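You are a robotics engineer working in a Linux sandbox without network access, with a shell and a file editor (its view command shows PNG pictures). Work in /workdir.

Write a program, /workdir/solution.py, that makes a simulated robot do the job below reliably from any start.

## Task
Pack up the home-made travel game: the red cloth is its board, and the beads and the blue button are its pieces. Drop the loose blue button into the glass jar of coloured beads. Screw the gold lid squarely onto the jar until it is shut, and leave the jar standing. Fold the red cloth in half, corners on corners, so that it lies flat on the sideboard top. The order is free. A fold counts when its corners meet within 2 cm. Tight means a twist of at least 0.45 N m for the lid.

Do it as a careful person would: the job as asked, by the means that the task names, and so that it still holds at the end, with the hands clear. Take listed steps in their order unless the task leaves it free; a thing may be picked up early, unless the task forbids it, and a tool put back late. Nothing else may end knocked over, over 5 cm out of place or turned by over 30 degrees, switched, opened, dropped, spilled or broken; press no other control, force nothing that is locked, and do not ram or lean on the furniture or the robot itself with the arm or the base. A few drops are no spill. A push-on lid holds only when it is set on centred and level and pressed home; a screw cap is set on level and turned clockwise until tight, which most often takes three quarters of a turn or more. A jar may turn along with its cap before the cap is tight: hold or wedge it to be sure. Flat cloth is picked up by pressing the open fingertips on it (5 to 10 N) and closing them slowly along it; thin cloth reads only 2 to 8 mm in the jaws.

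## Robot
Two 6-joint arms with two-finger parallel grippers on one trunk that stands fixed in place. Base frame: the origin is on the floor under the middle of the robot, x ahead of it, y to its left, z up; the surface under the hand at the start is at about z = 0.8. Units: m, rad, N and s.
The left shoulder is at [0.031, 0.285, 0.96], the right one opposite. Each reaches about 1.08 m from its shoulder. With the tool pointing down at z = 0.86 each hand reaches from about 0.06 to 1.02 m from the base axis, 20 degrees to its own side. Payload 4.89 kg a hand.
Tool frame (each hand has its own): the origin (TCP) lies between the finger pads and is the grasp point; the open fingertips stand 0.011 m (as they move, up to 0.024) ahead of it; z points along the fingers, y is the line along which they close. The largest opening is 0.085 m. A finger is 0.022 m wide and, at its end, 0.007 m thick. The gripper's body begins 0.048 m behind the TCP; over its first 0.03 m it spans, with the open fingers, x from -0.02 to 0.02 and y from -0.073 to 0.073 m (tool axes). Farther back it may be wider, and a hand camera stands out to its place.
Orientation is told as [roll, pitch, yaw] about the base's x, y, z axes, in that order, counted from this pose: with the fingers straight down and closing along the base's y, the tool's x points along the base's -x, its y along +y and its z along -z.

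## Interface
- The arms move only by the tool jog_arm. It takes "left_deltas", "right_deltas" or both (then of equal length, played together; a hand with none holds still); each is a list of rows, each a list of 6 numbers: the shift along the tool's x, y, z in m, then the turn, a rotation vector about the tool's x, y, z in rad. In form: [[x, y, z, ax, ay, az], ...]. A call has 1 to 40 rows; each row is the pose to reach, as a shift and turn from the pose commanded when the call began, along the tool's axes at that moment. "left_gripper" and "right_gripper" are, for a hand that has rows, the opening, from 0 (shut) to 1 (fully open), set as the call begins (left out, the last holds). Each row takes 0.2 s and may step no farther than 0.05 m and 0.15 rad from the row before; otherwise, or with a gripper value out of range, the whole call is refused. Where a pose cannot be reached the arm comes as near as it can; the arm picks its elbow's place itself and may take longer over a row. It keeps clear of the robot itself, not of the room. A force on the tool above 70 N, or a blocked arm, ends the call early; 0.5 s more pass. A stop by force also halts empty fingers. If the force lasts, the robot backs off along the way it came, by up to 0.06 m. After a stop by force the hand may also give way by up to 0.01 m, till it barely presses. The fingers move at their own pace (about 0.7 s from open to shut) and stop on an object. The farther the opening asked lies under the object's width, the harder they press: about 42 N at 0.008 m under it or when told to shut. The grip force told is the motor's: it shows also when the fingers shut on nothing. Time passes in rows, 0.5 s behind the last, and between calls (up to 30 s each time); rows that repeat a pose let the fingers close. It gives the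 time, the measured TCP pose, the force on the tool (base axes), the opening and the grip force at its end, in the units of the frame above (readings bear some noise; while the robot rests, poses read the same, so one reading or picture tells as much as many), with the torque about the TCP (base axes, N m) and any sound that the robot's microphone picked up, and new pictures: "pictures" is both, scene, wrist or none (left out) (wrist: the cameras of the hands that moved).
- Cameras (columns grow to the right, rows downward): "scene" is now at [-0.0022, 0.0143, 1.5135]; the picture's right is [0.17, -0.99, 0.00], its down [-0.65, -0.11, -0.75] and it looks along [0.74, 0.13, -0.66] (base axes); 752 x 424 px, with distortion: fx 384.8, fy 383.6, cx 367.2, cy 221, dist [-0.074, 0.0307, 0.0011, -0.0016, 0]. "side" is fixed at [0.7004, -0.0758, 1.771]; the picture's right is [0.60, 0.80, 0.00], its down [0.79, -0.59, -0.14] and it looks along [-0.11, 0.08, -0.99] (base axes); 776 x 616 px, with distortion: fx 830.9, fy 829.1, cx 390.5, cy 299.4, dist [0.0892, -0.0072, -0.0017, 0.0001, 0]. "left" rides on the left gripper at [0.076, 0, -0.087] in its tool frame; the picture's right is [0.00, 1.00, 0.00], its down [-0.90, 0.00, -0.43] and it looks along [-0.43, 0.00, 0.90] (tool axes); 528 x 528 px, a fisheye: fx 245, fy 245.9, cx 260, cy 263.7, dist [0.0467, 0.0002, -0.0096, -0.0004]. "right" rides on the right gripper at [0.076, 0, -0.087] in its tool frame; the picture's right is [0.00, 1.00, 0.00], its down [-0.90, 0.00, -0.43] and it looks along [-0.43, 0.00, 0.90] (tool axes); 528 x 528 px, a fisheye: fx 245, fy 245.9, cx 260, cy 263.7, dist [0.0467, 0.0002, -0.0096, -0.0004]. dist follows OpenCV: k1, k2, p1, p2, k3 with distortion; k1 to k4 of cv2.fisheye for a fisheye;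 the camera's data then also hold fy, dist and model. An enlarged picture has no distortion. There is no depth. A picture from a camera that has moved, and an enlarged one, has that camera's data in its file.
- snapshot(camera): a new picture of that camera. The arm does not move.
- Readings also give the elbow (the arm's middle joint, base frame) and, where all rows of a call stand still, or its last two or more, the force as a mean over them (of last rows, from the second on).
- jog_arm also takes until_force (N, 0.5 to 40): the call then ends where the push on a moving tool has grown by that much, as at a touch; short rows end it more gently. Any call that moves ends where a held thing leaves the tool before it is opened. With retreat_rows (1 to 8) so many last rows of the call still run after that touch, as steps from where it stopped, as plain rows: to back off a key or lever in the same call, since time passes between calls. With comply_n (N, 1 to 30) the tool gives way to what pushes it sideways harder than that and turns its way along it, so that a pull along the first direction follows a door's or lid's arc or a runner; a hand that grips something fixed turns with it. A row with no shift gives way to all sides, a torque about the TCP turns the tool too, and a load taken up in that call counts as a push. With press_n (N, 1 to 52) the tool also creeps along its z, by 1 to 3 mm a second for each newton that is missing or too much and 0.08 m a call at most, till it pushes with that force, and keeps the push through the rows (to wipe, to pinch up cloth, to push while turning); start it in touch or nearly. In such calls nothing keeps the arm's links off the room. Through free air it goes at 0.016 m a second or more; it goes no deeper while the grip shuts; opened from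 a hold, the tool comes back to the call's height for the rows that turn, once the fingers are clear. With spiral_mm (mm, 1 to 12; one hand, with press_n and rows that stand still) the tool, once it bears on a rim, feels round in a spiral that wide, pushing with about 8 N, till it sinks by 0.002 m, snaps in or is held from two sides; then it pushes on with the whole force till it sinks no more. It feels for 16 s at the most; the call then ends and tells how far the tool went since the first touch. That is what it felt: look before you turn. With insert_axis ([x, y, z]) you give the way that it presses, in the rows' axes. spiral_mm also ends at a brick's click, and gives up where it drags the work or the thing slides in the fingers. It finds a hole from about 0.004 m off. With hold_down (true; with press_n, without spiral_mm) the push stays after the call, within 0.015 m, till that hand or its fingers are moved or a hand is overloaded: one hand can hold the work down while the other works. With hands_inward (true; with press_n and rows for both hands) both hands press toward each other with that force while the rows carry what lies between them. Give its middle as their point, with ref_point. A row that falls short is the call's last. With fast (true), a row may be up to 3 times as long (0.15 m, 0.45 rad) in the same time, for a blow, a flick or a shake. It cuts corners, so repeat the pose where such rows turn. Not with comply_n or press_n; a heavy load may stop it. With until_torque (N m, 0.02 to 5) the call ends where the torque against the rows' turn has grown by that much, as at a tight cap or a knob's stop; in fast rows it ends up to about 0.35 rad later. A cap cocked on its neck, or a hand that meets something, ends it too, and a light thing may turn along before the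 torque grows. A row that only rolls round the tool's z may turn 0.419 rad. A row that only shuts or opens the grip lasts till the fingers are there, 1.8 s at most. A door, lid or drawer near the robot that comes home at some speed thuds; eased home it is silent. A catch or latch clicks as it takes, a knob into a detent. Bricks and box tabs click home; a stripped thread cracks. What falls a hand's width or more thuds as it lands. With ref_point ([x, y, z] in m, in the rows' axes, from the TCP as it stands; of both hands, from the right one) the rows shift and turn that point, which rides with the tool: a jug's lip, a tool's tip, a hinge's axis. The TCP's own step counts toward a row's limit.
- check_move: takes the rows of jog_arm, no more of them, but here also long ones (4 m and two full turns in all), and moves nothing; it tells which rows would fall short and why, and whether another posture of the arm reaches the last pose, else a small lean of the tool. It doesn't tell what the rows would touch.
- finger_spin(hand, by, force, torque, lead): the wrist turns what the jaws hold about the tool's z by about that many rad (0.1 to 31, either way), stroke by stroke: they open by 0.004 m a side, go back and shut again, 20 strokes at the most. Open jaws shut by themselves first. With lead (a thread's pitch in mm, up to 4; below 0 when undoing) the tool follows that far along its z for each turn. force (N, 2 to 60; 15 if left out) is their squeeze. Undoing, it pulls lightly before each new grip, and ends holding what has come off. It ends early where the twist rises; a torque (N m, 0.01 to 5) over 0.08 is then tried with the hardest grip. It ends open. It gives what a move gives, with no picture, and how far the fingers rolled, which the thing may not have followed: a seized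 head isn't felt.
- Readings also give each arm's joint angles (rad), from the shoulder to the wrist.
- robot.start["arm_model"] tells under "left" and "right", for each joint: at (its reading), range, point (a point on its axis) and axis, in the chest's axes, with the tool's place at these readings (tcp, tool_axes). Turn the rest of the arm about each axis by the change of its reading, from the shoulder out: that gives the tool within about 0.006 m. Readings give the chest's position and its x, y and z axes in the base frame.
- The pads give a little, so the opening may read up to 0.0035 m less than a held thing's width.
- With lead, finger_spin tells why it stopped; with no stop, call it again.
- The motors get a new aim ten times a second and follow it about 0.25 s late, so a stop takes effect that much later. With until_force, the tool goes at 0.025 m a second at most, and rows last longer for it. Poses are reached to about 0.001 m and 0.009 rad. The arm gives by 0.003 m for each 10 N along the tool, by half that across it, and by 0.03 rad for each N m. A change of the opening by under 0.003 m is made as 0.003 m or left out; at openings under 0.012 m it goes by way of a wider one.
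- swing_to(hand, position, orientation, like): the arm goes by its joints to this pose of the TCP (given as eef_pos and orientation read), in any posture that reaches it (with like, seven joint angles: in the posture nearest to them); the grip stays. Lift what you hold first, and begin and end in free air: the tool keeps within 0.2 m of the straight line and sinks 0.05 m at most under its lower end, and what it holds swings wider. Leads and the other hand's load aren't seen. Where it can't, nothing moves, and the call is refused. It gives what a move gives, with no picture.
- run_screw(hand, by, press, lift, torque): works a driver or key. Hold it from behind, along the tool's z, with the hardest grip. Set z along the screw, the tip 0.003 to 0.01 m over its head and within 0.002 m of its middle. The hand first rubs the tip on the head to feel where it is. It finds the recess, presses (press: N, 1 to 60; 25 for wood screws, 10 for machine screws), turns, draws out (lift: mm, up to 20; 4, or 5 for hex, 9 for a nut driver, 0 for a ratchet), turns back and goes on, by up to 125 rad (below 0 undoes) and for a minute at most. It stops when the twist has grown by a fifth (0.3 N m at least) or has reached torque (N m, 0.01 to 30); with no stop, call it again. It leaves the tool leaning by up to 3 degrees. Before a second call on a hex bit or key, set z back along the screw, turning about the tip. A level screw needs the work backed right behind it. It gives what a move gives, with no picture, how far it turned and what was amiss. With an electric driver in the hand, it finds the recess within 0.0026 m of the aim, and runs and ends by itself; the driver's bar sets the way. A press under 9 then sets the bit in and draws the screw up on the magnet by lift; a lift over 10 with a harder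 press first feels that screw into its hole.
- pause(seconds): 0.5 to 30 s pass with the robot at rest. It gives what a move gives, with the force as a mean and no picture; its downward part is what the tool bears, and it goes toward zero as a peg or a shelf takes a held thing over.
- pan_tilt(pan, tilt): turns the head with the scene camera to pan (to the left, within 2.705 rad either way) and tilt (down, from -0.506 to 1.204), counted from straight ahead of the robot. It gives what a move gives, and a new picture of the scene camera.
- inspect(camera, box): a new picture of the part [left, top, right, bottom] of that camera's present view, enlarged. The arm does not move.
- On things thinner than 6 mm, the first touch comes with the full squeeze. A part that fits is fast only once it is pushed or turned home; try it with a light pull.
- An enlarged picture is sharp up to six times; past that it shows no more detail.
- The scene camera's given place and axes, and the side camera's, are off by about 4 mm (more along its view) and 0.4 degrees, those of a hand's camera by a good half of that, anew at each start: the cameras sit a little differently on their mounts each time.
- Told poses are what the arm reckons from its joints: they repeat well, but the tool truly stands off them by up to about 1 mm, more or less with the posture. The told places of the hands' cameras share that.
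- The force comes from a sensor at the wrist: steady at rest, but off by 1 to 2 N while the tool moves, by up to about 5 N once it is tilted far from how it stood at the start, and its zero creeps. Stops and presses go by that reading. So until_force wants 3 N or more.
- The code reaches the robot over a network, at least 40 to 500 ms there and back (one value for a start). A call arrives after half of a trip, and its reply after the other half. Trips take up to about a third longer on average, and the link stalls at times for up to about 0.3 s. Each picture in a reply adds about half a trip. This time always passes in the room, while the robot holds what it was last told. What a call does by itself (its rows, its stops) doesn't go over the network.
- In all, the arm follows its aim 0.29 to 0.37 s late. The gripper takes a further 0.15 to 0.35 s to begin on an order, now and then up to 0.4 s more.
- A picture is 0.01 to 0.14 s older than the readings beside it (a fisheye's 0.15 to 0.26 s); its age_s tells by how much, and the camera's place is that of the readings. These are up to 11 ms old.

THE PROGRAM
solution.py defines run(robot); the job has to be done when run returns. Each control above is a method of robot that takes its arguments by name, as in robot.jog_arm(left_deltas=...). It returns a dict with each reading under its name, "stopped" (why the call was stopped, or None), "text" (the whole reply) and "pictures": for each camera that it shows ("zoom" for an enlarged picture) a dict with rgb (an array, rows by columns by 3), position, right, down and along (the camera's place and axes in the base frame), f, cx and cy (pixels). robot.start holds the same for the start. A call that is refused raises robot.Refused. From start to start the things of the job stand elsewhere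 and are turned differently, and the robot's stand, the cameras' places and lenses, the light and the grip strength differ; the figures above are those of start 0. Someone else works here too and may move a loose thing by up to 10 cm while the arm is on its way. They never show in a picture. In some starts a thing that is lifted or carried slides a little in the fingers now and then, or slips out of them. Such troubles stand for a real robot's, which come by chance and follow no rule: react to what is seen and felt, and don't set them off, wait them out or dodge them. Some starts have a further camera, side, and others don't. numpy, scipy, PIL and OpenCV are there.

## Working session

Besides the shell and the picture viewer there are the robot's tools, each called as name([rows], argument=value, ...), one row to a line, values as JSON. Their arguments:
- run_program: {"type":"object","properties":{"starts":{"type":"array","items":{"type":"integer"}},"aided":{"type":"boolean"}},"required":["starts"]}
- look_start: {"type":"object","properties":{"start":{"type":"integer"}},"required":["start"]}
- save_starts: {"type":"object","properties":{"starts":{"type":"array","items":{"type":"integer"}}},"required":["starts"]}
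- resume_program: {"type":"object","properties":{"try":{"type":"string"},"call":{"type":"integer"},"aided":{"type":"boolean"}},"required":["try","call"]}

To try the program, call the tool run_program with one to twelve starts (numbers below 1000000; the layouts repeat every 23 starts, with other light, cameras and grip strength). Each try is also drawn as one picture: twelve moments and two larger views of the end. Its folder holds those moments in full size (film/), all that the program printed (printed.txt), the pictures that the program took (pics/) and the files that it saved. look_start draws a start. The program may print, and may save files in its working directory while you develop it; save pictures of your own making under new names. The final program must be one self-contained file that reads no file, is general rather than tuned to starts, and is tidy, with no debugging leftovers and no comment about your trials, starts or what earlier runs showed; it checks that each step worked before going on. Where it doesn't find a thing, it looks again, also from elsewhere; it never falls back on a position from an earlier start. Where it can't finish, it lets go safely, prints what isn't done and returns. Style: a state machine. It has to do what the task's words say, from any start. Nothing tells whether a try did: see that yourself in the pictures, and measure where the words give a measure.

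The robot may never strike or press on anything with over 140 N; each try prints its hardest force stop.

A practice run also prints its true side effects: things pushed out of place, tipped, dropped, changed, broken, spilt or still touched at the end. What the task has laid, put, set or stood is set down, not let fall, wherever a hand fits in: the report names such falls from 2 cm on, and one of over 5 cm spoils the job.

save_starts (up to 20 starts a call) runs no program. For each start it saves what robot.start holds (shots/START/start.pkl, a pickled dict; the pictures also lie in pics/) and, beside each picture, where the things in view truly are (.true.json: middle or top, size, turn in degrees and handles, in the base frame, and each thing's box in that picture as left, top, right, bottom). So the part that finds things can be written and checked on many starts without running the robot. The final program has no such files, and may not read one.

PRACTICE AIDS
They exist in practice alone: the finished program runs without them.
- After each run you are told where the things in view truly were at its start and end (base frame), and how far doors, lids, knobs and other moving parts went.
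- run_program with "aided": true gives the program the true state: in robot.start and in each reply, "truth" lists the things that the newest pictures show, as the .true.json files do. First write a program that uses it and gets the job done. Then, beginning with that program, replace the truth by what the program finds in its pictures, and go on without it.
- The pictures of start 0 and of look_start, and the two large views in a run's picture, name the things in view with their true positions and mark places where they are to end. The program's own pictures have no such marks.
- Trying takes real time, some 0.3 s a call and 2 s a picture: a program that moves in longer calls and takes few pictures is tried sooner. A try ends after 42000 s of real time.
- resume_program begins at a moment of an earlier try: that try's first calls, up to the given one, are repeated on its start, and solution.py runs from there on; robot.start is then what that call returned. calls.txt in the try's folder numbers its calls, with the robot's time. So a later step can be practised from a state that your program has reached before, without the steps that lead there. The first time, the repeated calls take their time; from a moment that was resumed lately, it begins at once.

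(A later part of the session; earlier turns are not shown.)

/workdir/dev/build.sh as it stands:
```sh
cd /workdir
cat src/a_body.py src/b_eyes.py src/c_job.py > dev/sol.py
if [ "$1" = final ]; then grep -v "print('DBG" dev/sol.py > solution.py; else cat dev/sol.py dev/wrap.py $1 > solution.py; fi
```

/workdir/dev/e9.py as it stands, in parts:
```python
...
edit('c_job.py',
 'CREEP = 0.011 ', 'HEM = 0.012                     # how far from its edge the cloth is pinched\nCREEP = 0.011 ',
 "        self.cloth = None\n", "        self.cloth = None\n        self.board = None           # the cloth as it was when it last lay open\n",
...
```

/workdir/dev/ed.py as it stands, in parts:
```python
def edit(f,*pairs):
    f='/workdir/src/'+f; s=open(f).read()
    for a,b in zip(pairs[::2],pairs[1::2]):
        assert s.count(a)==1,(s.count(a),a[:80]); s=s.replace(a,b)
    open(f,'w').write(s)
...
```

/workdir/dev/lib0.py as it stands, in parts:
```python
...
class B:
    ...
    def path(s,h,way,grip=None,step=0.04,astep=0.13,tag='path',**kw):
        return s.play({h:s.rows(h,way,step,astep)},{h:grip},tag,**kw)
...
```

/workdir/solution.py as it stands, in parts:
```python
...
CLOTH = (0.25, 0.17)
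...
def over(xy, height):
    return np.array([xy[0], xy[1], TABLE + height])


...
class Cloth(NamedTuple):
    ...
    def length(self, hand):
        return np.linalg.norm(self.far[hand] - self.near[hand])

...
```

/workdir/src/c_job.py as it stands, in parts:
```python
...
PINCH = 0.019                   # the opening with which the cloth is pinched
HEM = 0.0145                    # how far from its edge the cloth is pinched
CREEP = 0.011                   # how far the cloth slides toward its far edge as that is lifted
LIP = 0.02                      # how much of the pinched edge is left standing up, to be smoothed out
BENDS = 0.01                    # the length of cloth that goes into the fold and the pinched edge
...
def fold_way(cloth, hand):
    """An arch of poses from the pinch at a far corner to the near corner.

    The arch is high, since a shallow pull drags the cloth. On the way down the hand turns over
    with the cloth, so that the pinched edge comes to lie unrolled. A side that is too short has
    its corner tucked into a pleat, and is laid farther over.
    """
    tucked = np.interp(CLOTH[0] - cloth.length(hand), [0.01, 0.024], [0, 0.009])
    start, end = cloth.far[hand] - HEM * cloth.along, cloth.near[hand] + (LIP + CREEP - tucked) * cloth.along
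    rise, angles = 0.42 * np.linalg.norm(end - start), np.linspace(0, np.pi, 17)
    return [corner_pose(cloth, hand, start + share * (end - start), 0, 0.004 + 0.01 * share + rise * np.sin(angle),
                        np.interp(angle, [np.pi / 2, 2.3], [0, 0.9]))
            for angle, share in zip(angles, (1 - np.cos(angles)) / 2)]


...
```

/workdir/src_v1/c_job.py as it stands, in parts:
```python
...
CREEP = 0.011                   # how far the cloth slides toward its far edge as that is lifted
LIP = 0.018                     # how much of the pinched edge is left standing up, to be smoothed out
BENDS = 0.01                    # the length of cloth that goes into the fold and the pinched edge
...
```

```bash
cd /workdir && cat src/b_eyes.py; cat dev/ed.py
```

```text
# ---------------------------------------------------------------- seeing

class View:
    """A picture as maps of colour, balanced on the white top, that can be read at points in space."""

    def __init__(self, picture, tool_axes=None, opening=WIDE):
        self.picture, self.tool_axes, self.opening = picture, tool_axes, opening
        self.remount(np.zeros(6))
        rgb = picture["rgb"].astype(np.float32)
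        grey = rgb.mean(2)
        bright = rgb[grey >= np.percentile(grey, 80)]
        unclipped = bright[bright.max(1) < 250]
        red, green, blue = cv2.split(rgb / (np.median(unclipped if len(unclipped) > 500 else bright, 0) + 1))
        total = red + green + blue + 0.15
        self.maps = {"gold": (np.minimum(red, green) - blue) / total,
                     "red": (red - np.maximum(green, blue)) / total,
                     "blue": (blue - red) / total,
                     "dark": -np.log(total / 3.15)}

    def remount(self, error):
        """Put the camera off its told pose by a shift and a turn, given in its own axes."""
        told = np.array([self.picture[axis] for axis in ("right", "down", "along")], float)
        self.eye = self.picture["position"] + told.T @ error[:3]
        self.axes = rotation(error[3:]).T @ told
        return self

    def pixels(self, rays):
        camera = {"model": "pinhole", "dist": np.zeros(5), "fy": self.picture["f"], **self.picture}
        k = camera["dist"]
        x, y, z = np.moveaxis(rays @ self.axes.T, -1, 0)
        aside = np.hypot(x, y) + 1e-9
        angle = np.minimum(np.arctan2(aside, z), 1.1)
        if camera["model"] == "fisheye":
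            spread = angle * np.polyval([*k[::-1], 1], angle ** 2)
        else:
            spread = np.tan(angle) * np.polyval([k[4], k[1], k[0], 1], np.tan(angle) ** 2)
        column = camera["cx"] + camera["f"] * spread * x / aside
        row = camera["cy"] + camera["fy"] * spread * y / aside
        rows, columns = camera["rgb"].shape[:2]
        inside = (angle < 1.06) & (column > 1) & (row > 1) & (column < columns - 2) & (row < rows - 2)
        return column.astype(np.float32), row.astype(np.float32), inside

    def past_fingers(self, rays):
        if self.tool_axes is None:
            return True
        x, y, z = np.moveaxis(rays @ self.tool_axes, -1, 0)
        inward = np.maximum(-x, 1e-6)
        level = 0.062 * z / inward - 0.087
        between = 0.09 * abs(y) / inward < self.opening / 2 - 0.005
        beside = 0.062 * abs(y) / inward > self.opening / 2 + 0.02
        tips = tip_reach(self.opening)
        return (level > tips + 0.005) | (between & (level > -0.035)) | (beside & (level > tips - 0.028))

    def sample(self, colour, points):
        """The colour's strength at a 2-D array of points, and which of them are in sight."""
        rays = points - self.eye
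        column, row, inside = self.pixels(rays)
        return cv2.remap(self.maps[colour], column, row, cv2.INTER_LINEAR), inside & self.past_fingers(rays)

    def weight(self, points):
        """Near views count for more; this is 1 at half a metre."""
        return (0.25 / np.sum((points - self.eye) ** 2, -1)) ** 2


def plane(area, margin, step, height):
    """A level grid of points over an area (its least and its greatest xy) and a margin of cells."""
    low, high = area[0] - np.multiply(margin, step), area[1] + np.multiply(margin, step)
    x, y = np.meshgrid(np.arange(low[0], high[0], step), np.arange(low[1], high[1], step), indexing="ij")
    return np.dstack([x, y, np.full_like(x, TABLE + height)])


def peak(scores, points, least):
    best = np.unravel_index(scores.argmax(), scores.shape)
    return points[best][:2] if scores[best] >= least else None


def guess_round(views, look, area):
    """The few places in the area where most of a round thing's outline shows."""
    step = 0.002
    margin = int((look.radius + 0.008) / step) + 1

    def at(grid, radius, angle=0.0):
        i, j = margin + np.rint(radius * heading(angle) / step).astype(int)
        return grid[i:i + grid.shape[0] - 2 * margin, j:j + grid.shape[1] - 2 * margin]

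    points = plane(area, margin, step, look.top)
    votes = voters = 0
    for view in views:
        top, seen = view.sample(look.colour, points)
        outside = np.minimum(top, view.sample(look.colour, points - look.side * UP)[0]).clip(0)
        weights = (seen * view.weight(points) / 24).astype(np.float32)
        vote = 0
        for angle in np.arange(24) * np.pi / 12:
            if look.side:
                contrast = at(top, look.radius - 0.005, angle) - at(outside, look.radius + 0.005, angle)
            else:
                beside = np.maximum(at(top, look.radius - 0.007, angle), at(top, look.radius + 0.007, angle))
                contrast = at(top, look.radius, angle) - beside
            vote = vote + at(weights, look.radius, angle) * np.clip(contrast / look.contrast, 0, 1)
            voters = voters + at(weights, look.radius, angle)
        votes = votes + cv2.dilate(vote, np.ones((3, 3)))       # views differ by a few mm
    scores = votes / np.maximum(voters, np.maximum(1, 0.7 * views[-1].weight(at(points, 0))))
    scores += 0.05 * cv2.GaussianBlur(scores, (0, 0), 2)
    peaks = (scores >= look.share) & (scores == cv2.dilate(scores, np.ones((15, 15))))
    return at(points, 0)[peaks][np.argsort(-scores[peaks])[:4], :2]


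def fit_round(view, look, xy):
    """Fit a round thing's outline near xy: its place, and the share of the outline that fits."""
    normals = heading(np.arange(60) * np.pi / 30).T
    model = np.c_[normals, np.ones(len(normals))]
    for span in (0.008, 0.006, 0.005):
        across = np.linspace(-span, span, 41)
        height = TABLE + look.top - look.side * (normals @ (view.eye[:2] - xy) > look.radius)
        spokes = xy + normals[:, None] * (look.radius + across)[:, None]
        profile, seen = view.sample(look.colour, np.dstack([spokes, np.outer(height, np.ones(41))]))
        inner, outer = profile[:, :4].mean(1), profile[:, -4:].mean(1)
        edge = -np.gradient(profile, axis=1) if look.side else profile - np.maximum(inner, outer)[:, None]
        usable = seen.all(1) & ((inner - outer if look.side else edge.max(1)) > 0.6 * look.contrast)
        edge = np.maximum(edge - 0.3 * edge.max(1, keepdims=True), 0) + 1e-9
        offsets = edge @ across / edge.sum(1)
        weights = 1.0 * usable
        for tolerance in (0.004, 0.002, 0.001, 0.001):
            change = np.linalg.solve((model.T * weights) @ model + np.diag([0.1, 0.1, 3]),
                                     (model.T * weights) @ offsets)
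            misses = offsets - model @ change
            weights = usable / (1 + (misses / tolerance) ** 2) ** 2
        xy = xy + change[:2]
    right_size = abs(change[2]) < 0.001 + 0.007 * np.linalg.norm(over(xy, look.top) - view.eye)
    return xy, right_size * np.mean(usable & (abs(misses) < 0.0012))


def find_round(views, look, area):
    """The place in the area where a round thing fits best: well in one view or fairly in more. Else None."""
    best, most = None, 0.85
    for guess in guess_round(views, look, area):
        sightings = [(xy, fit) for xy, fit in (fit_round(view, look, guess) for view in views)
                     if fit > 0.6 and np.linalg.norm(xy - guess) < 0.01]
        support = sum(fit for _, fit in sightings)
        if support > most:
            best, most = np.median([xy for xy, _ in sightings], 0), support
    return best


def disc_height(view, look, xy):
    """The z of the top of a disc over xy, going by where its edge shows on the side away from the camera."""
    away, radii = unit(xy - view.eye[:2]), look.radius + np.linspace(-0.015, 0.015, 121)
    points = np.array([over(xy + radius * away, look.top) for radius in radii])
    profile = cv2.GaussianBlur(view.sample(look.colour, points[None])[0], (0, 0), 3)[0]
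    ray = points[np.argmin(np.gradient(profile))] - view.eye
    return view.eye[2] + ray[2] * (np.linalg.norm(xy - view.eye[:2]) + look.radius) / np.linalg.norm(ray[:2])


def mount_errors(views, things):
    """How each hand's camera sits off its told pose, if all (hand, view) are to agree on some {look: xy}."""
    fits = [(hand, view, look, *fit_round(view, look, things[look])) for (hand, view), look in product(views, things)]
    sightings = [fit[:4] for fit in fits if fit[4] > 0.8]
    model = np.zeros((len(sightings), 2, 12 + 2 * len(things)))
    for rows, (hand, view, look, xy) in zip(model, sightings):
        ray = over(xy, look.top) - view.eye
        onto_level = np.c_[np.eye(2), -ray[:2] / ray[2]]
        camera, thing = 6 * list(SIDE).index(hand), 12 + 2 * list(things).index(look)
        rows[:, camera:camera + 6] = -onto_level @ np.vstack([view.axes, np.cross(view.axes, ray)]).T
        rows[:, thing:thing + 2] = np.eye(2)
    model = model.reshape(-1, model.shape[2])
    places = np.ravel([xy for *_, xy in sightings])
    spread = np.r_[np.tile(np.repeat([0.0025, 0.004], 3), 2), np.full(2 * len(things), 100.0)]
    weights = np.ones(len(places))
    for tolerance in (0.004, 0.002, 0.001, 0.001):
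        unknowns = np.linalg.solve((model.T * weights) @ model + np.diag((0.0005 / spread) ** 2),
                                   (model.T * weights) @ places)
        weights = 1 / (1 + ((places - model @ unknowns) / tolerance) ** 2)
    return dict(zip(SIDE, unknowns[:12].reshape(2, 6)))


def mosaic(views, colour, points, treat=lambda values: values):
    """The weighted mean of what some views show at a grid of points."""
    total = weights = 0
    for view in views:
        values, seen = view.sample(colour, points)
        weight = seen * view.weight(points)
        total, weights = total + weight * treat(values), weights + weight
    return total / np.maximum(weights, 0.01)


def straight_edges(views, points, axis):
    """How clearly the views show an edge across the grid's x (axis 0) or y (axis 1)."""
    along, across = ((13, 1), (1, 11)) if axis == 0 else ((1, 13), (11, 1))

    def edges(values):
        slope = abs(cv2.blur(np.gradient(cv2.GaussianBlur(values, (0, 0), 0.8), axis=axis), along))
        slope = slope / (slope + 0.02)
        return slope - cv2.blur(slope, across)

    return mosaic(views, "dark", points, edges)


def find_drawer_box(views, area):
    """The middle of the drawer box, by the edges of its foot and its top."""
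    step = 0.0025
    nx, ny = np.rint(np.array(DRAWER_BOX[:2]) / 2 / step).astype(int)
    scores = 0
    for height in (0, DRAWER_BOX[2]):
        points = plane(area, (nx, ny), step, height)
        ends = cv2.blur(straight_edges(views, points, 0), (2 * ny, 1))[:, ny:-ny]
        flanks = cv2.blur(straight_edges(views, points, 1), (1, 2 * nx))[nx:-nx]
        edges = [ends[:-2 * nx], ends[2 * nx:], flanks[:, :-2 * ny], flanks[:, 2 * ny:]]
        scores = scores + np.mean(np.minimum(edges, 0.2), 0) / 2
    return peak(scores, points[nx:-nx, ny:-ny], 0.06)


def find_control_box(views, area):
    """The middle of the heat press's control box, by its blue top."""
    step = 0.005
    nx, ny = np.rint(np.array(CONTROL_BOX[:2]) / step).astype(int)
    points = plane(area, 0, step, CONTROL_BOX[2])
    blue = mosaic(views, "blue", points, lambda values: values > 0.06)
    blue = cv2.morphologyEx(blue, cv2.MORPH_CLOSE, np.ones((nx // 2, 1)))
    foot = mosaic(views, "blue", points - CONTROL_BOX[2] * UP, lambda values: values > 0.06)
    block = np.minimum(blue, cv2.morphologyEx(foot, cv2.MORPH_CLOSE, np.ones((nx * 3 // 4, 1))))
    return peak(cv2.blur(block, (ny, nx)), points, 0.5)


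def find_back_edge(views, area):
    """The x of the sideboard's back edge."""
    points = plane(area, 0, 0.0025, 0)
    found = peak(np.median(straight_edges(views, points, 0), 1), points[:, 0], 0.1)
    return None if found is None else found[0]


class Cloth(NamedTuple):
    near: dict          # the corners nearer the robot, by the hand on their side
    far: dict

    @property
    def middle(self):
        return np.mean([*self.near.values(), *self.far.values()], 0)

    @property
    def along(self):
        """The direction away from the near edge."""
        x, y = unit(self.near["left"] - self.near["right"])
        return np.array([y, -x])

    def length(self, hand):
        return np.linalg.norm(self.far[hand] - self.near[hand])

    @property
    def width(self):
        return np.linalg.norm(self.near["left"] - self.near["right"])

    def shortfall(self):
        """The most that an edge lacks of its full length."""
        widths = [np.linalg.norm(corners["left"] - corners["right"]) for corners in self]
        return max(CLOTH[0] - min(map(self.length, SIDE)), CLOTH[1] - min(widths))

    def outward(self, hand):
        return SIDE[hand] * np.array([-self.along[1], self.along[0]])

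    def distance(self, xy):
        """How far a place is outside the cloth."""
        corners = np.float32([self.near["left"], self.near["right"], self.far["right"], self.far["left"]])
        return -cv2.pointPolygonTest(corners, tuple(map(float, xy)), True)


def find_cloth(views, area, step=0.001):
    """The largest patch of the cloth's red in the area, or None. Fingers may split it in the views."""
    points = plane(area, 0, step, 0.001)
    red = mosaic(views, "red", points)
    mask = cv2.morphologyEx((red > 0.11).astype(np.uint8), cv2.MORPH_OPEN, np.ones((3, 3)))
    _, labels, stats, _ = cv2.connectedComponentsWithStats(mask)
    mask[stats[labels, cv2.CC_STAT_AREA] * step ** 2 < 0.04 * np.prod(CLOTH)] = 0
    count, labels = cv2.connectedComponents(cv2.dilate(mask, np.ones((int(0.04 / step),) * 2)))
    patches = [patch for patch in (mask * labels == label for label in range(1, count))
               if 0.15 < patch.sum() * step ** 2 / np.prod(CLOTH) < 1.4 and np.median(red[patch]) > 0.295]
    if not patches:
        return None
    cells = points[max(patches, key=np.sum)][:, :2]
    turn = wrapped(4 * np.radians(cv2.minAreaRect(cells.astype(np.float32) * 1000)[2])) / 4
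    near, far = ({hand: cells[np.argmax(cells @ heading(turn + side * diagonal))] for hand, side in SIDE.items()}
                 for diagonal in (0.75 * np.pi, 0.25 * np.pi))
    return Cloth(near, far)


# ---------------------------------------------------------------- moving

class Arms:
    """The robot's controls in terms of poses in the base frame."""

    def __init__(self, robot):
        self.robot = robot
        self.reading = robot.start
        self.mounts = {hand: np.zeros(6) for hand in SIDE}

    def pose(self, hand):
        tcp = np.array(self.reading[hand + "_eef_pos"], float)
        turn = Rotation.from_euler("xyz", self.reading[hand + "_orientation"]).as_matrix()
        lean = unit(np.cross(UP, turn[:, 2])) * np.arccos(min(1.0, turn[2, 2]))
        level = rotation(-lean) @ turn
        easy = bearing(hand, tcp)
        return Pose(tcp, easy + wrapped(np.arctan2(level[1, 0], level[0, 0]) - easy), lean)

    def width(self, hand):
        return self.reading[hand + "_width"]

    def squeeze(self, hand):
        return self.reading[hand + "_finger_force"]

    def twisting(self, hand):
        """The torque that resists turning the hand clockwise, seen from above."""
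        return self.reading[hand + "_ft_torque"][2]

    def look(self, hand):
        picture = self.robot.snapshot(camera=hand)["pictures"][hand]
        return View(picture, self.pose(hand).axes, self.width(hand)).remount(self.mounts[hand])

    def jog(self, rows, opening=None, **options):
        """One jog_arm call with rows for each hand named; gives the reason if it was stopped."""
        for hand in rows:
            options[hand + "_deltas"] = np.asarray(rows[hand], float).tolist()
            if opening is not None:
                options[hand + "_gripper"] = float(min(1.0, opening / WIDE))
        try:
            self.reading = self.robot.jog_arm(**options)
        except self.robot.Refused as refusal:
            raise Setback(f"a move was refused: {refusal}") from refusal
        return self.reading["stopped"]

    def stay(self, hands, rows=1, **options):
        return self.jog({hand: np.zeros((rows, 6)) for hand in hands}, **options)

    def follow(self, ways, step=0.04, rest=0, **options):
        """Take each hand named through its list of poses; gives the reason if it was stopped."""
        track = [{hand: self.pose(hand) for hand in ways}]
        for poses in zip(*ways.values()):
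            start, goal = track[-1], dict(zip(ways, poses))
            count = 1 + int(max(max(np.linalg.norm(b.tcp - a.tcp) / step,
                                    (np.linalg.norm(b.lean - a.lean) + abs(b.twist - a.twist)) / 0.135)
                                for a, b in zip(start.values(), poses)))
            track += [{hand: start[hand].toward(goal[hand], (i + 1) / count) for hand in ways}
                      for i in range(count)]
        track += track[-1:] * rest
        for first in range(1, len(track), 40):
            rows = {}
            for hand in ways:
                here = self.pose(hand)
                rows[hand] = [np.r_[here.axes.T @ (poses[hand].tcp - here.tcp),
                                    Rotation.from_matrix(here.axes.T @ poses[hand].axes).as_rotvec()]
                              for poses in track[first:first + 40]]
            if self.jog(rows, **options):
                break
        return self.reading["stopped"]

    def move(self, ways, **options):
        """Like follow, for ways on which nothing should be met."""
        stopped = self.follow(ways, **options)
        if stopped:
            raise Setback(f"a move was stopped: {stopped}")
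        for hand, way in ways.items():
            if np.linalg.norm(self.pose(hand).tcp - way[-1].tcp) > 0.006:
                raise Setback(f"the {hand} hand fell short of its goal")

    def travel(self, goals, opening=None):
        """Up to the cruising height, across, and down to the goals, to rest there."""
        ways = {hand: [self.pose(hand).overhead(), goal.overhead(), goal] for hand, goal in goals.items()}
        self.move(ways, opening=opening, rest=1)

    def lower_to_touch(self, hand, depth, force=4):
        """Go straight down by the depth at most; tells whether something was met."""
        return bool(self.follow({hand: [self.pose(hand).raised(-depth)]}, step=0.0025, until_force=force))

    def park(self, *hands):
        goals = {hand: parking_pose(hand) for hand in hands
                 if np.linalg.norm(self.pose(hand).tcp - parking_pose(hand).tcp) > 0.01}
        if goals:
            self.travel(goals)


def edit(f,*pairs):
    f='/workdir/src/'+f; s=open(f).read()
    for a,b in zip(pairs[::2],pairs[1::2]):
        assert s.count(a)==1,(s.count(a),a[:80]); s=s.replace(a,b)
    open(f,'w').write(s)
def setdef(f,name,new):
    import re
    f='/workdir/src/'+f; s=open(f).read()
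    m=re.search(r'^( *)def '+name+r'\(.*?(?=^\n+(?: {0,4}def | {0,4}# --| {0,4}@|class |[A-Z_]+[ ,])|\Z)',s,re.S|re.M)
    ind=len(m.group(1))
    if ind==0: m=re.search(r'^def '+name+r'\(.*?(?=^\n\n\S|\Z)',s,re.S|re.M)
    open(f,'w').write(s[:m.start()]+new.strip('\n')+'\n'+s[m.end():])
```

```bash
cd /workdir && python3 - <<'E'
import sys; sys.path.insert(0,'dev')
from ed import *
edit('c_job.py',
"HEM = 0.0145                    #","HEM = 0.012                     #",
"LIP = 0.02                      #","LIP = 0.018                     #",
"""    with the cloth, so that the pinched edge comes to lie unrolled. A side that is too short has
    its corner tucked into a pleat, and is laid farther over.
    \"\"\"
    tucked = np.interp(CLOTH[0] - cloth.length(hand), [0.01, 0.024], [0, 0.009])
    start, end = cloth.far[hand] - HEM * cloth.along, cloth.near[hand] + (LIP + CREEP - tucked) * cloth.along
""","""    with the cloth, so that the pinched edge comes to lie unrolled.
    \"\"\"
    start, end = cloth.far[hand] - HEM * cloth.along, cloth.near[hand] + (LIP + CREEP) * cloth.along
""")
E
sh dev/build.sh final && cp solution.py dev/final_v2.py && diff dev/final_v1.py solution.py; awk 'length>120' solution.py; python3 -m pyflakes solution.py 2>&1 | head; grep -n "DBG\|pinch_cloth\|lies_open\|lay_corners" solution.py; wc solution.py; sed -n 295,318p src/c_job.py
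```

```text
23d22
< SHUT = 0.0006           # jaws that read less are empty
475,476c474,476
<         """The direction from the near edge to the far one."""
<         return unit(sum(self.far[hand] - self.near[hand] for hand in SIDE))
---
>         """The direction away from the near edge."""
>         x, y = unit(self.near["left"] - self.near["right"])
>         return np.array([y, -x])
484a485,489
>     def shortfall(self):
>         """The most that an edge lacks of its full length."""
>         widths = [np.linalg.norm(corners["left"] - corners["right"]) for corners in self]
>         return max(CLOTH[0] - min(map(self.length, SIDE)), CLOTH[1] - min(widths))
> 
533a539,541
>     def squeeze(self, hand):
>         return self.reading[hand + "_finger_force"]
> 
607a616
> HEM = 0.012                     # how far from its edge the cloth is pinched
743c752
< def corner_pose(cloth, hand, corner, inset, height):
---
> def corner_pose(cloth, hand, corner, inset, height, lean=0.0):
746,747c755,756
<     xy = corner + inset * cloth.along - 0.013 * cloth.outward(hand)
<     return Pose(over(xy, height), twist).pitched(0.05, twist).backed(tip_reach(0))
---
>     tips = Pose(over(corner + inset * cloth.along - 0.013 * cloth.outward(hand), height), twist).pitched(0.05, twist)
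>     return tips._replace(lean=tips.lean + lean * np.cross([*cloth.along, 0], UP)).backed(tip_reach(0))
756,764c765,777
<     start = corner_pose(cloth, hand, cloth.far[hand], -0.012, 0.004)
<     end = corner_pose(cloth, hand, cloth.near[hand], LIP + CREEP, 0.014)
<     rise, axis = 0.42 * np.linalg.norm(end.tcp - start.tcp), np.cross([*cloth.along, 0], UP)
<     way = []
<     for angle in np.linspace(0, np.pi, 17):
<         tips = start.toward(end, (1 - np.cos(angle)) / 2).backed(-tip_reach(0)).raised(rise * np.sin(angle))
<         lean = tips.lean + np.interp(angle, [np.pi / 2, 2.3], [0, 0.9]) * axis
<         way.append(tips._replace(lean=lean).backed(tip_reach(0)))
<     return way
---
>     start, end = cloth.far[hand] - HEM * cloth.along, cloth.near[hand] + (LIP + CREEP) * cloth.along
>     rise, angles = 0.42 * np.linalg.norm(end - start), np.linspace(0, np.pi, 17)
>     return [corner_pose(cloth, hand, start + share * (end - start), 0, 0.004 + 0.01 * share + rise * np.sin(angle),
>                         np.interp(angle, [np.pi / 2, 2.3], [0, 0.9]))
>             for angle, share in zip(angles, (1 - np.cos(angles)) / 2)]
> 
> 
> def spread_way(cloth, board, hand):
>     """Poses from the pinch at a near corner up till the cloth hangs free, and slantwise down to the board's place."""
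>     corner = board.near[hand] - np.clip((board.width - cloth.width) / 2, 0, 0.003) * board.outward(hand)
>     slant = (0.14, 0.27, 0.7), (0.29, 0.27, 0.7), (0.25, 0.21, 0.7), (0.05, 0.015, 0), (HEM, 0.004, 0)
>     return ([corner_pose(cloth, hand, cloth.near[hand], HEM, height) for height in (0.004, 0.04)]
>             + [corner_pose(board, hand, corner, *place) for place in slant])
790a804
>         self.board = None           # the cloth as it was when it last lay open
953c967
<         self.cloth = find_cloth(views, around(middle, 0.28), 0.002) or self.cloth
---
>         self.note_cloth(find_cloth(views, around(middle, 0.28), 0.002) or self.cloth)
964a979,983
>     def note_cloth(self, cloth):
>         self.cloth = cloth
>         if self.board is None or cloth.shortfall() < 0.012:
>             self.board = cloth
> 
982c1001
<                             (FOLDED, self.pinch_cloth), (JAR_BACK, self.return_jar)):
---
>                             (FOLDED, self.inspect_cloth), (JAR_BACK, self.return_jar)):
1244,1250c1263,1265
<     def check_spread(self):
<         cloth = self.cloth
<         if min(map(cloth.length, SIDE)) * cloth.width < 0.8 * np.prod(CLOTH):
<             raise Setback("the cloth does not lie open")
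<         if min(room(hand, fold_way(cloth, hand), hand_outline(PINCH), self.solids()) for hand in SIDE) <= 0:
<             self.done.discard(JAR_OUT)
<             raise Setback("there is no room for the fold")
---
>     def hover_over_cloth(self):
>         self.arms.travel({hand: fold_way(self.board, hand)[6].raised(0.02) for hand in SIDE}, PINCH)
>         self.note_cloth(self.see_cloth())
1252,1253c1267,1268
<     def pinching(self):
<         return [hand for hand in SIDE if SHUT < self.arms.width(hand) < 0.009]
---
>     def pinches(self, hand, least=0.0):
>         return least < self.arms.width(hand) < 0.009 and self.arms.squeeze(hand) > 1.5
1255,1256c1270,1271
<     def pinch_cloth(self):
<         """Pinch up the two far corners."""
---
>     def pinch(self, ways, inward):
>         """Pinch up a pleat where each hand's way begins. A hand that gets none tries again farther in."""
1258,1261c1273,1276
<         self.check_spread()
<         arms.travel({hand: fold_way(self.cloth, hand)[6].raised(0.02) for hand in SIDE}, PINCH)
<         self.cloth = cloth = self.see_cloth()
<         self.check_spread()
---
>         if min(room(hand, way, hand_outline(PINCH), self.solids()) for hand, way in ways.items()) <= 0:
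>             self.done.discard(JAR_OUT)
>             raise Setback("there is no room to handle the cloth")
>         empty = list(SIDE)
1263,1264c1278
<             empty = [hand for hand in SIDE if hand not in self.pinching()]
<             poses = {hand: fold_way(cloth, hand)[0].shifted(-deeper * cloth.along) for hand in empty}
---
>             poses = {hand: ways[hand][0].shifted(deeper * inward) for hand in empty}
1269,1270c1283,1285
<             if len(self.pinching()) == 2:
<                 return self.fold_cloth
---
>             empty = [hand for hand in SIDE if not self.pinches(hand, 0.0012)]
>             if not empty:
>                 return
1272a1288,1316
>     def unpinch(self):
>         """Press the pleats down and part the fingers, which draws the corners flat."""
>         self.arms.stay(SIDE, rows=5, press_n=6)
>         self.arms.stay(SIDE, rows=5, opening=PINCH + 0.005, press_n=6)
> 
>     def carry_corners(self, ways, stretch, fallback=-1):
>         """Take the corners along a stretch of their ways. If one is lost, the other is laid back (-1) or on (1)."""
>         arms = self.arms
>         if arms.follow({hand: way[stretch] for hand, way in ways.items()}, rest=1) or not all(map(self.pinches, SIDE)):
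>             reached = np.argmin([np.linalg.norm(pose.tcp - arms.pose("left").tcp) for pose in ways["left"]])
>             arms.move({hand: way[reached::fallback] for hand, way in ways.items()}, rest=1)
>             self.unpinch()
>             raise Setback("a corner of the cloth has left the fingers")
> 
>     def inspect_cloth(self):
>         self.hover_over_cloth()
>         return self.fold_cloth if self.cloth.shortfall() < 0.03 else self.spread_cloth
> 
>     def spread_cloth(self):
>         """Let the rumpled cloth hang from its near corners, and draw it out on its place."""
>         ways = {hand: spread_way(self.cloth, self.board, hand) for hand in SIDE}
>         self.pinch(ways, self.cloth.along)
>         self.carry_corners(ways, slice(1, None), fallback=1)
>         self.unpinch()
>         self.hover_over_cloth()
>         if self.cloth.shortfall() > 0.065:
>             raise Setback("the cloth does not lie open")
>         return self.fold_cloth
> 
1276a1321
>         self.pinch(ways, -cloth.along)
1289,1296d1333
<     def carry_corners(self, ways, stretch):
<         """Take the corners along a stretch of their ways. If one is lost, the other is laid back."""
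<         arms = self.arms
<         if arms.follow({hand: way[stretch] for hand, way in ways.items()}, rest=1) or len(self.pinching()) < 2:
<             reached = np.argmin([np.linalg.norm(pose.tcp - arms.pose("left").tcp) for pose in ways["left"]])
<             arms.follow({hand: way[reached::-1] for hand, way in ways.items()})
<             raise Setback("a corner of the cloth has left the fingers")
< 
1315c1352
<         if miss > 0.018:
---
>         if miss > 0.02:
1341c1378
<             if SHUT < arms.width(hand) < WIDE - 0.003:
---
>             if 0 < arms.width(hand) < WIDE - 0.003:
python3.13: No module named pyflakes
 1400  7844 67859 solution.py
        if way is None:
            raise Setback(f"there is no clear way for the {name}")
        arms.move({hand: way}, step=0.02, rest=1)
        if not self.holds(hand, name):
            raise Setback(f"the {name} has left the fingers")

    def put(self, xy):
        """Set the load down at a place, turned as it was, and see that it stands there."""
        (hand, name, gripped, origin), arms = self.load, self.arms
        self.carry(gripped.shifted(xy - origin).raised(CARRYING))
        if not arms.lower_to_touch(hand, CARRYING + 0.02):
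            raise Setback(f"the {name} does not come to rest")
        self.load, self.places[name] = None, xy
        arms.stay([hand], opening=GRIPS[name].opening)
        arms.move({hand: [arms.pose(hand).backed(0.06)]}, step=0.02, rest=1)
        self.confirm(hand, name, within=0.03)

    def release_jar(self):
        if self.jar_held:
            self.arms.stay([HOLDER], opening=WIDE)
            self.jar_held = False
            self.arms.move({HOLDER: holding_way(self.places["jar"])[1::-1]}, step=0.025)

    # ------------------------------------------------------------ states: looking and choosing
```

run_program(starts=[300,301,302,303,304,305,306,307,308,309,310,311])

```text
start 300: the program ran to its end; ended at 344 s after 156 calls; force stops 0; side effects: none; picture: runs/054_start300/film.png
truly, at the start (base frame, m): button middle [0.847, -0.107, 0.802], turned -113.0 degrees; bead jar middle [0.914, -0.029, 0.854], turned -109.0 degrees; red patch middle [0.67, -0.02, 0.8], its own corners [[0.539, -0.096, 0.8], [0.789, -0.114, 0.8], [0.801, 0.056, 0.8], [0.551, 0.073, 0.8]], 100% lying open; sideboard top top [0.72, 0.15, 0.8], turned -90.0 degrees; press dial middle [0.511, 0.29, 0.85], turned to 0.0 degrees (shut 0.0, open 270.0); heart pattern middle [0.585, -0.38, 0.8], its own corners [[0.475, -0.235, 0.8], [0.485, -0.532, 0.8], [0.695, -0.525, 0.8], [0.685, -0.228, 0.8]], 100% lying open; press power key middle [0.518, 0.355, 0.832], slid to -0.0 (shut 0.0, open 0.002); press platen middle [0.687, 0.57, 1.048], turned to 55.0 degrees (shut 0.0, open 55.0); thread spool middle [0.87, -0.441, 0.892], turned -90.0 degrees; small buttons drawer middle [0.901, -0.359, 0.885], slid to 0.0 (shut 0.0, open 0.09)
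truly, at the end (base frame, m): button middle [0.936, -0.034, 0.837], turned -117.0 degrees; bead jar middle [0.915, -0.027, 0.854], turned -110.0 degrees; red patch middle [0.613, -0.014, 0.802], its own corners [[0.547, -0.092, 0.8], [0.543, -0.086, 0.811], [0.574, 0.076, 0.804], [0.568, 0.077, 0.8]], 49% lying open; sideboard top top [0.72, 0.15, 0.8], turned -90.0 degrees; press dial middle [0.511, 0.29, 0.85], turned to 0.0 degrees (shut 0.0, open 270.0); press power key middle [0.518, 0.355, 0.832], slid to -0.0 (shut 0.0, open 0.002); heart pattern middle [0.585, -0.38, 0.8], its own corners [[0.475, -0.235, 0.8], [0.485, -0.532, 0.8], [0.695, -0.525, 0.8], [0.685, -0.228, 0.8]], 100% lying open
truly, parts that move: press dial turns from 0 (shut) to 270 (open) degrees: 0 at the start, 0 to 0 on the way, 0 at the end; press power key slides from 0 (shut) to 2 (open) mm: -0 at the start, -0 to -0 on the way, -0 at the end; press platen turns from 0 (shut) to 55 (open) degrees: 55 at the start, 55 to 55 on the way, 55 at the end; small buttons drawer slides from 0 (shut) to 90 (open) mm: 0 at the start, 0 to 0 on the way, 0 at the end; small stones drawer slides from 0 (shut) to 90 (open) mm: 0 at the start, 0 to 0 on the way, 0 at the end; small thread drawer slides from 0 (shut) to 90 (open) mm: 0 at the start, 0 to 0 on the way, 0 at the end; small spares drawer slides from 0 (shut) to 90 (open) mm: 0 at the start, 0 to 0 on the way, 0 at the end; top sideboard drawer slides from 0 (shut) to 408 (open) mm: 0 at the start, 0 to 0 on the way, 0 at the end
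0 s: find_board
0 s: survey
16 s: choose
16 s: bring_jar
50 s: choose
50 s: pick_button
    the jaws read 0.0 mm, which is not the button
65 s: recover
68 s: survey
85 s: choose
85 s: pick_button
85 s: draw_button_out
113 s: pick_button
126 s: drop_button
142 s: check_button
145 s: choose
145 s: bring_lid
145 s: hold_jar
168 s: pick_lid
183 s: seat_lid
205 s: screw_lid
238 s: tighten_lid
    0.66 N m after 0.70 turns
261 s: choose
261 s: inspect_cloth
269 s: fold_cloth
292 s: smooth_corners
305 s: check_fold
307 s: choose
307 s: return_jar
338 s: choose
338 s: finish
done: the button is in the jar
done: the lid is screwed shut
done: the cloth is folded
done: the jar stands in its own place

start 301: the program ran to its end; ended at 281 s after 125 calls; force stops 0; side effects: none; picture: runs/054_start301/film.png
truly, at the start (base frame, m): button middle [0.667, -0.219, 0.802], turned 22.0 degrees; bead jar middle [0.841, -0.058, 0.854], turned 164.0 degrees; red patch middle [0.62, -0.07, 0.8], its own corners [[0.489, -0.146, 0.8], [0.739, -0.164, 0.8], [0.751, 0.006, 0.8], [0.501, 0.023, 0.8]], 100% lying open; sideboard top top [0.67, 0.1, 0.8], turned -90.0 degrees; press dial middle [0.461, 0.24, 0.85], turned to 0.0 degrees (shut 0.0, open 270.0); press platen middle [0.637, 0.52, 1.048], turned to 55.0 degrees (shut 0.0, open 55.0); press power key middle [0.468, 0.305, 0.832], slid to -0.0 (shut 0.0, open 0.002); heat press middle [0.623, 0.435, 0.867], turned -90.0 degrees
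truly, at the end (base frame, m): button middle [0.832, -0.061, 0.836], turned 19.0 degrees; bead jar middle [0.843, -0.056, 0.854], turned 164.0 degrees; red patch middle [0.562, -0.065, 0.802], its own corners [[0.501, -0.147, 0.8], [0.496, -0.143, 0.808], [0.514, 0.023, 0.807], [0.511, 0.023, 0.8]], 50% lying open; sideboard top top [0.67, 0.1, 0.8], turned -90.0 degrees; press dial middle [0.461, 0.24, 0.85], turned to 0.0 degrees (shut 0.0, open 270.0); press power key middle [0.468, 0.305, 0.832], slid to -0.0 (shut 0.0, open 0.002); heart pattern middle [0.535, -0.43, 0.8], its own corners [[0.425, -0.285, 0.8], [0.435, -0.582, 0.8], [0.645, -0.575, 0.8], [0.635, -0.278, 0.8]], 100% lying open; press platen middle [0.637, 0.52, 1.048], turned to 55.0 degrees (shut 0.0, open 55.0); heat press middle [0.623, 0.435, 0.867], turned -90.0 degrees
truly, parts that move: press dial turns from 0 (shut) to 270 (open) degrees: 0 at the start, 0 to 0 on the way, 0 at the end; press platen turns from 0 (shut) to 55 (open) degrees: 55 at the start, 55 to 55 on the way, 55 at the end; press power key slides from 0 (shut) to 2 (open) mm: -0 at the start, -0 to -0 on the way, -0 at the end; small buttons drawer slides from 0 (shut) to 90 (open) mm: 0 at the start, 0 to 0 on the way, 0 at the end; small stones drawer slides from 0 (shut) to 90 (open) mm: 0 at the start, 0 to 0 on the way, 0 at the end; small thread drawer slides from 0 (shut) to 90 (open) mm: 0 at the start, 0 to 0 on the way, 0 at the end; small spares drawer slides from 0 (shut) to 90 (open) mm: 0 at the start, 0 to 0 on the way, 0 at the end; top sideboard drawer slides from 0 (shut) to 408 (open) mm: 0 at the start, 0 to 0 on the way, 0 at the end
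0 s: find_board
0 s: survey
16 s: choose
16 s: bring_jar
50 s: choose
50 s: pick_button
64 s: drop_button
81 s: check_button
85 s: choose
85 s: bring_lid
85 s: hold_jar
109 s: pick_lid
123 s: seat_lid
141 s: screw_lid
175 s: tighten_lid
    0.70 N m after 0.70 turns
198 s: choose
198 s: inspect_cloth
206 s: fold_cloth
229 s: smooth_corners
243 s: check_fold
245 s: choose
245 s: return_jar
275 s: choose
275 s: finish
done: the button is in the jar
done: the lid is screwed shut
done: the cloth is folded
done: the jar stands in its own place

start 302: the program ran to its end; ended at 316 s after 132 calls; force stops 0; side effects: none; picture: runs/054_start302/film.png
truly, at the start (base frame, m): button middle [0.875, -0.053, 0.802], turned 31.0 degrees; bead jar middle [0.789, -0.01, 0.854], turned -28.0 degrees; red patch middle [0.62, 0.03, 0.8], its own corners [[0.489, -0.046, 0.8], [0.739, -0.064, 0.8], [0.751, 0.106, 0.8], [0.501, 0.123, 0.8]], 100% lying open; sideboard top top [0.67, 0.2, 0.8], turned -90.0 degrees; press dial middle [0.461, 0.34, 0.85], turned to 0.0 degrees (shut 0.0, open 270.0); press power key middle [0.468, 0.405, 0.832], slid to -0.0 (shut 0.0, open 0.002); heart pattern middle [0.535, -0.33, 0.8], its own corners [[0.425, -0.185, 0.8], [0.435, -0.482, 0.8], [0.645, -0.475, 0.8], [0.635, -0.178, 0.8]], 100% lying open; press platen middle [0.637, 0.62, 1.048], turned to 55.0 degrees (shut 0.0, open 55.0)
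truly, at the end (base frame, m): button middle [0.808, -0.016, 0.832], turned 125.0 degrees; bead jar middle [0.791, -0.009, 0.854], turned -26.0 degrees; red patch middle [0.557, 0.036, 0.802], its own corners [[0.498, -0.048, 0.8], [0.497, -0.041, 0.805], [0.515, 0.12, 0.804], [0.503, 0.122, 0.8]], 49% lying open; sideboard top top [0.67, 0.2, 0.8], turned -90.0 degrees; press dial middle [0.461, 0.34, 0.85], turned to 0.0 degrees (shut 0.0, open 270.0); press power key middle [0.468, 0.405, 0.832], slid to -0.0 (shut 0.0, open 0.002); heart pattern middle [0.535, -0.33, 0.8], its own corners [[0.425, -0.185, 0.8], [0.435, -0.482, 0.8], [0.645, -0.475, 0.8], [0.635, -0.178, 0.8]], 100% lying open; heat press middle [0.623, 0.535, 0.867], turned -90.0 degrees
truly, parts that move: press dial turns from 0 (shut) to 270 (open) degrees: 0 at the start, 0 to 0 on the way, 0 at the end; press power key slides from 0 (shut) to 2 (open) mm: -0 at the start, -0 to -0 on the way, -0 at the end; press platen turns from 0 (shut) to 55 (open) degrees: 55 at the start, 55 to 55 on the way, 55 at the end; small buttons drawer slides from 0 (shut) to 90 (open) mm: 0 at the start, 0 to 0 on the way, 0 at the end; small stones drawer slides from 0 (shut) to 90 (open) mm: 0 at the start, 0 to 0 on the way, 0 at the end; small thread drawer slides from 0 (shut) to 90 (open) mm: 0 at the start, 0 to 0 on the way, 0 at the end; small spares drawer slides from 0 (shut) to 90 (open) mm: 0 at the start, 0 to 0 on the way, 0 at the end; top sideboard drawer slides from 0 (shut) to 408 (open) mm: 0 at the start, 0 to 0 on the way, 0 at the end
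0 s: find_board
0 s: survey
17 s: choose
17 s: bring_jar
52 s: choose
52 s: pick_button
52 s: draw_button_out
76 s: pick_button
92 s: drop_button
109 s: check_button
113 s: choose
113 s: bring_lid
113 s: hold_jar
137 s: pick_lid
152 s: seat_lid
170 s: screw_lid
205 s: tighten_lid
    0.66 N m after 0.69 turns
229 s: choose
229 s: inspect_cloth
237 s: fold_cloth
262 s: smooth_corners
276 s: check_fold
278 s: choose
278 s: return_jar
309 s: choose
309 s: finish
done: the button is in the jar
done: the lid is screwed shut
done: the cloth is folded
done: the jar stands in its own place

start 303: the program ran to its end; ended at 325 s after 150 calls; force stops 0; side effects: none; picture: runs/054_start303/film.png
truly, at the start (base frame, m): button middle [0.78, -0.158, 0.802], turned 133.0 degrees; bead jar middle [0.837, 0.034, 0.854], turned 29.0 degrees; red patch middle [0.62, -0.02, 0.8], its own corners [[0.489, -0.096, 0.8], [0.739, -0.114, 0.8], [0.751, 0.056, 0.8], [0.501, 0.073, 0.8]], 100% lying open; sideboard top top [0.67, 0.15, 0.8], turned -90.0 degrees; press dial middle [0.461, 0.29, 0.85], turned to 0.0 degrees (shut 0.0, open 270.0); heart pattern middle [0.535, -0.38, 0.8], its own corners [[0.425, -0.235, 0.8], [0.435, -0.532, 0.8], [0.645, -0.525, 0.8], [0.635, -0.228, 0.8]], 100% lying open; press platen middle [0.637, 0.57, 1.048], turned to 55.0 degrees (shut 0.0, open 55.0); press power key middle [0.468, 0.355, 0.832], slid to -0.0 (shut 0.0, open 0.002); heat press middle [0.623, 0.485, 0.867], turned -90.0 degrees; small buttons drawer middle [0.851, -0.359, 0.885], slid to 0.0 (shut 0.0, open 0.09); pen pot middle [0.86, -0.18, 0.849], turned -90.0 degrees; pot lid middle [0.824, -0.347, 0.83], turned -90.0 degrees; thread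 spool middle [0.82, -0.441, 0.892], turned -90.0 degrees
truly, at the end (base frame, m): button middle [0.835, 0.03, 0.835], turned 154.0 degrees; bead jar middle [0.837, 0.032, 0.854], turned 30.0 degrees; red patch middle [0.561, -0.017, 0.802], its own corners [[0.499, -0.097, 0.8], [0.499, -0.095, 0.808], [0.516, 0.07, 0.807], [0.512, 0.073, 0.8]], 49% lying open; sideboard top top [0.67, 0.15, 0.8], turned -90.0 degrees; press dial middle [0.461, 0.29, 0.85], turned to 0.0 degrees (shut 0.0, open 270.0); press power key middle [0.468, 0.355, 0.832], slid to -0.0 (shut 0.0, open 0.002); heart pattern middle [0.535, -0.38, 0.8], its own corners [[0.425, -0.235, 0.8], [0.435, -0.532, 0.8], [0.645, -0.525, 0.8], [0.635, -0.228, 0.8]], 100% lying open; heat press middle [0.623, 0.485, 0.867], turned -90.0 degrees; press platen middle [0.637, 0.57, 1.048], turned to 55.0 degrees (shut 0.0, open 55.0)
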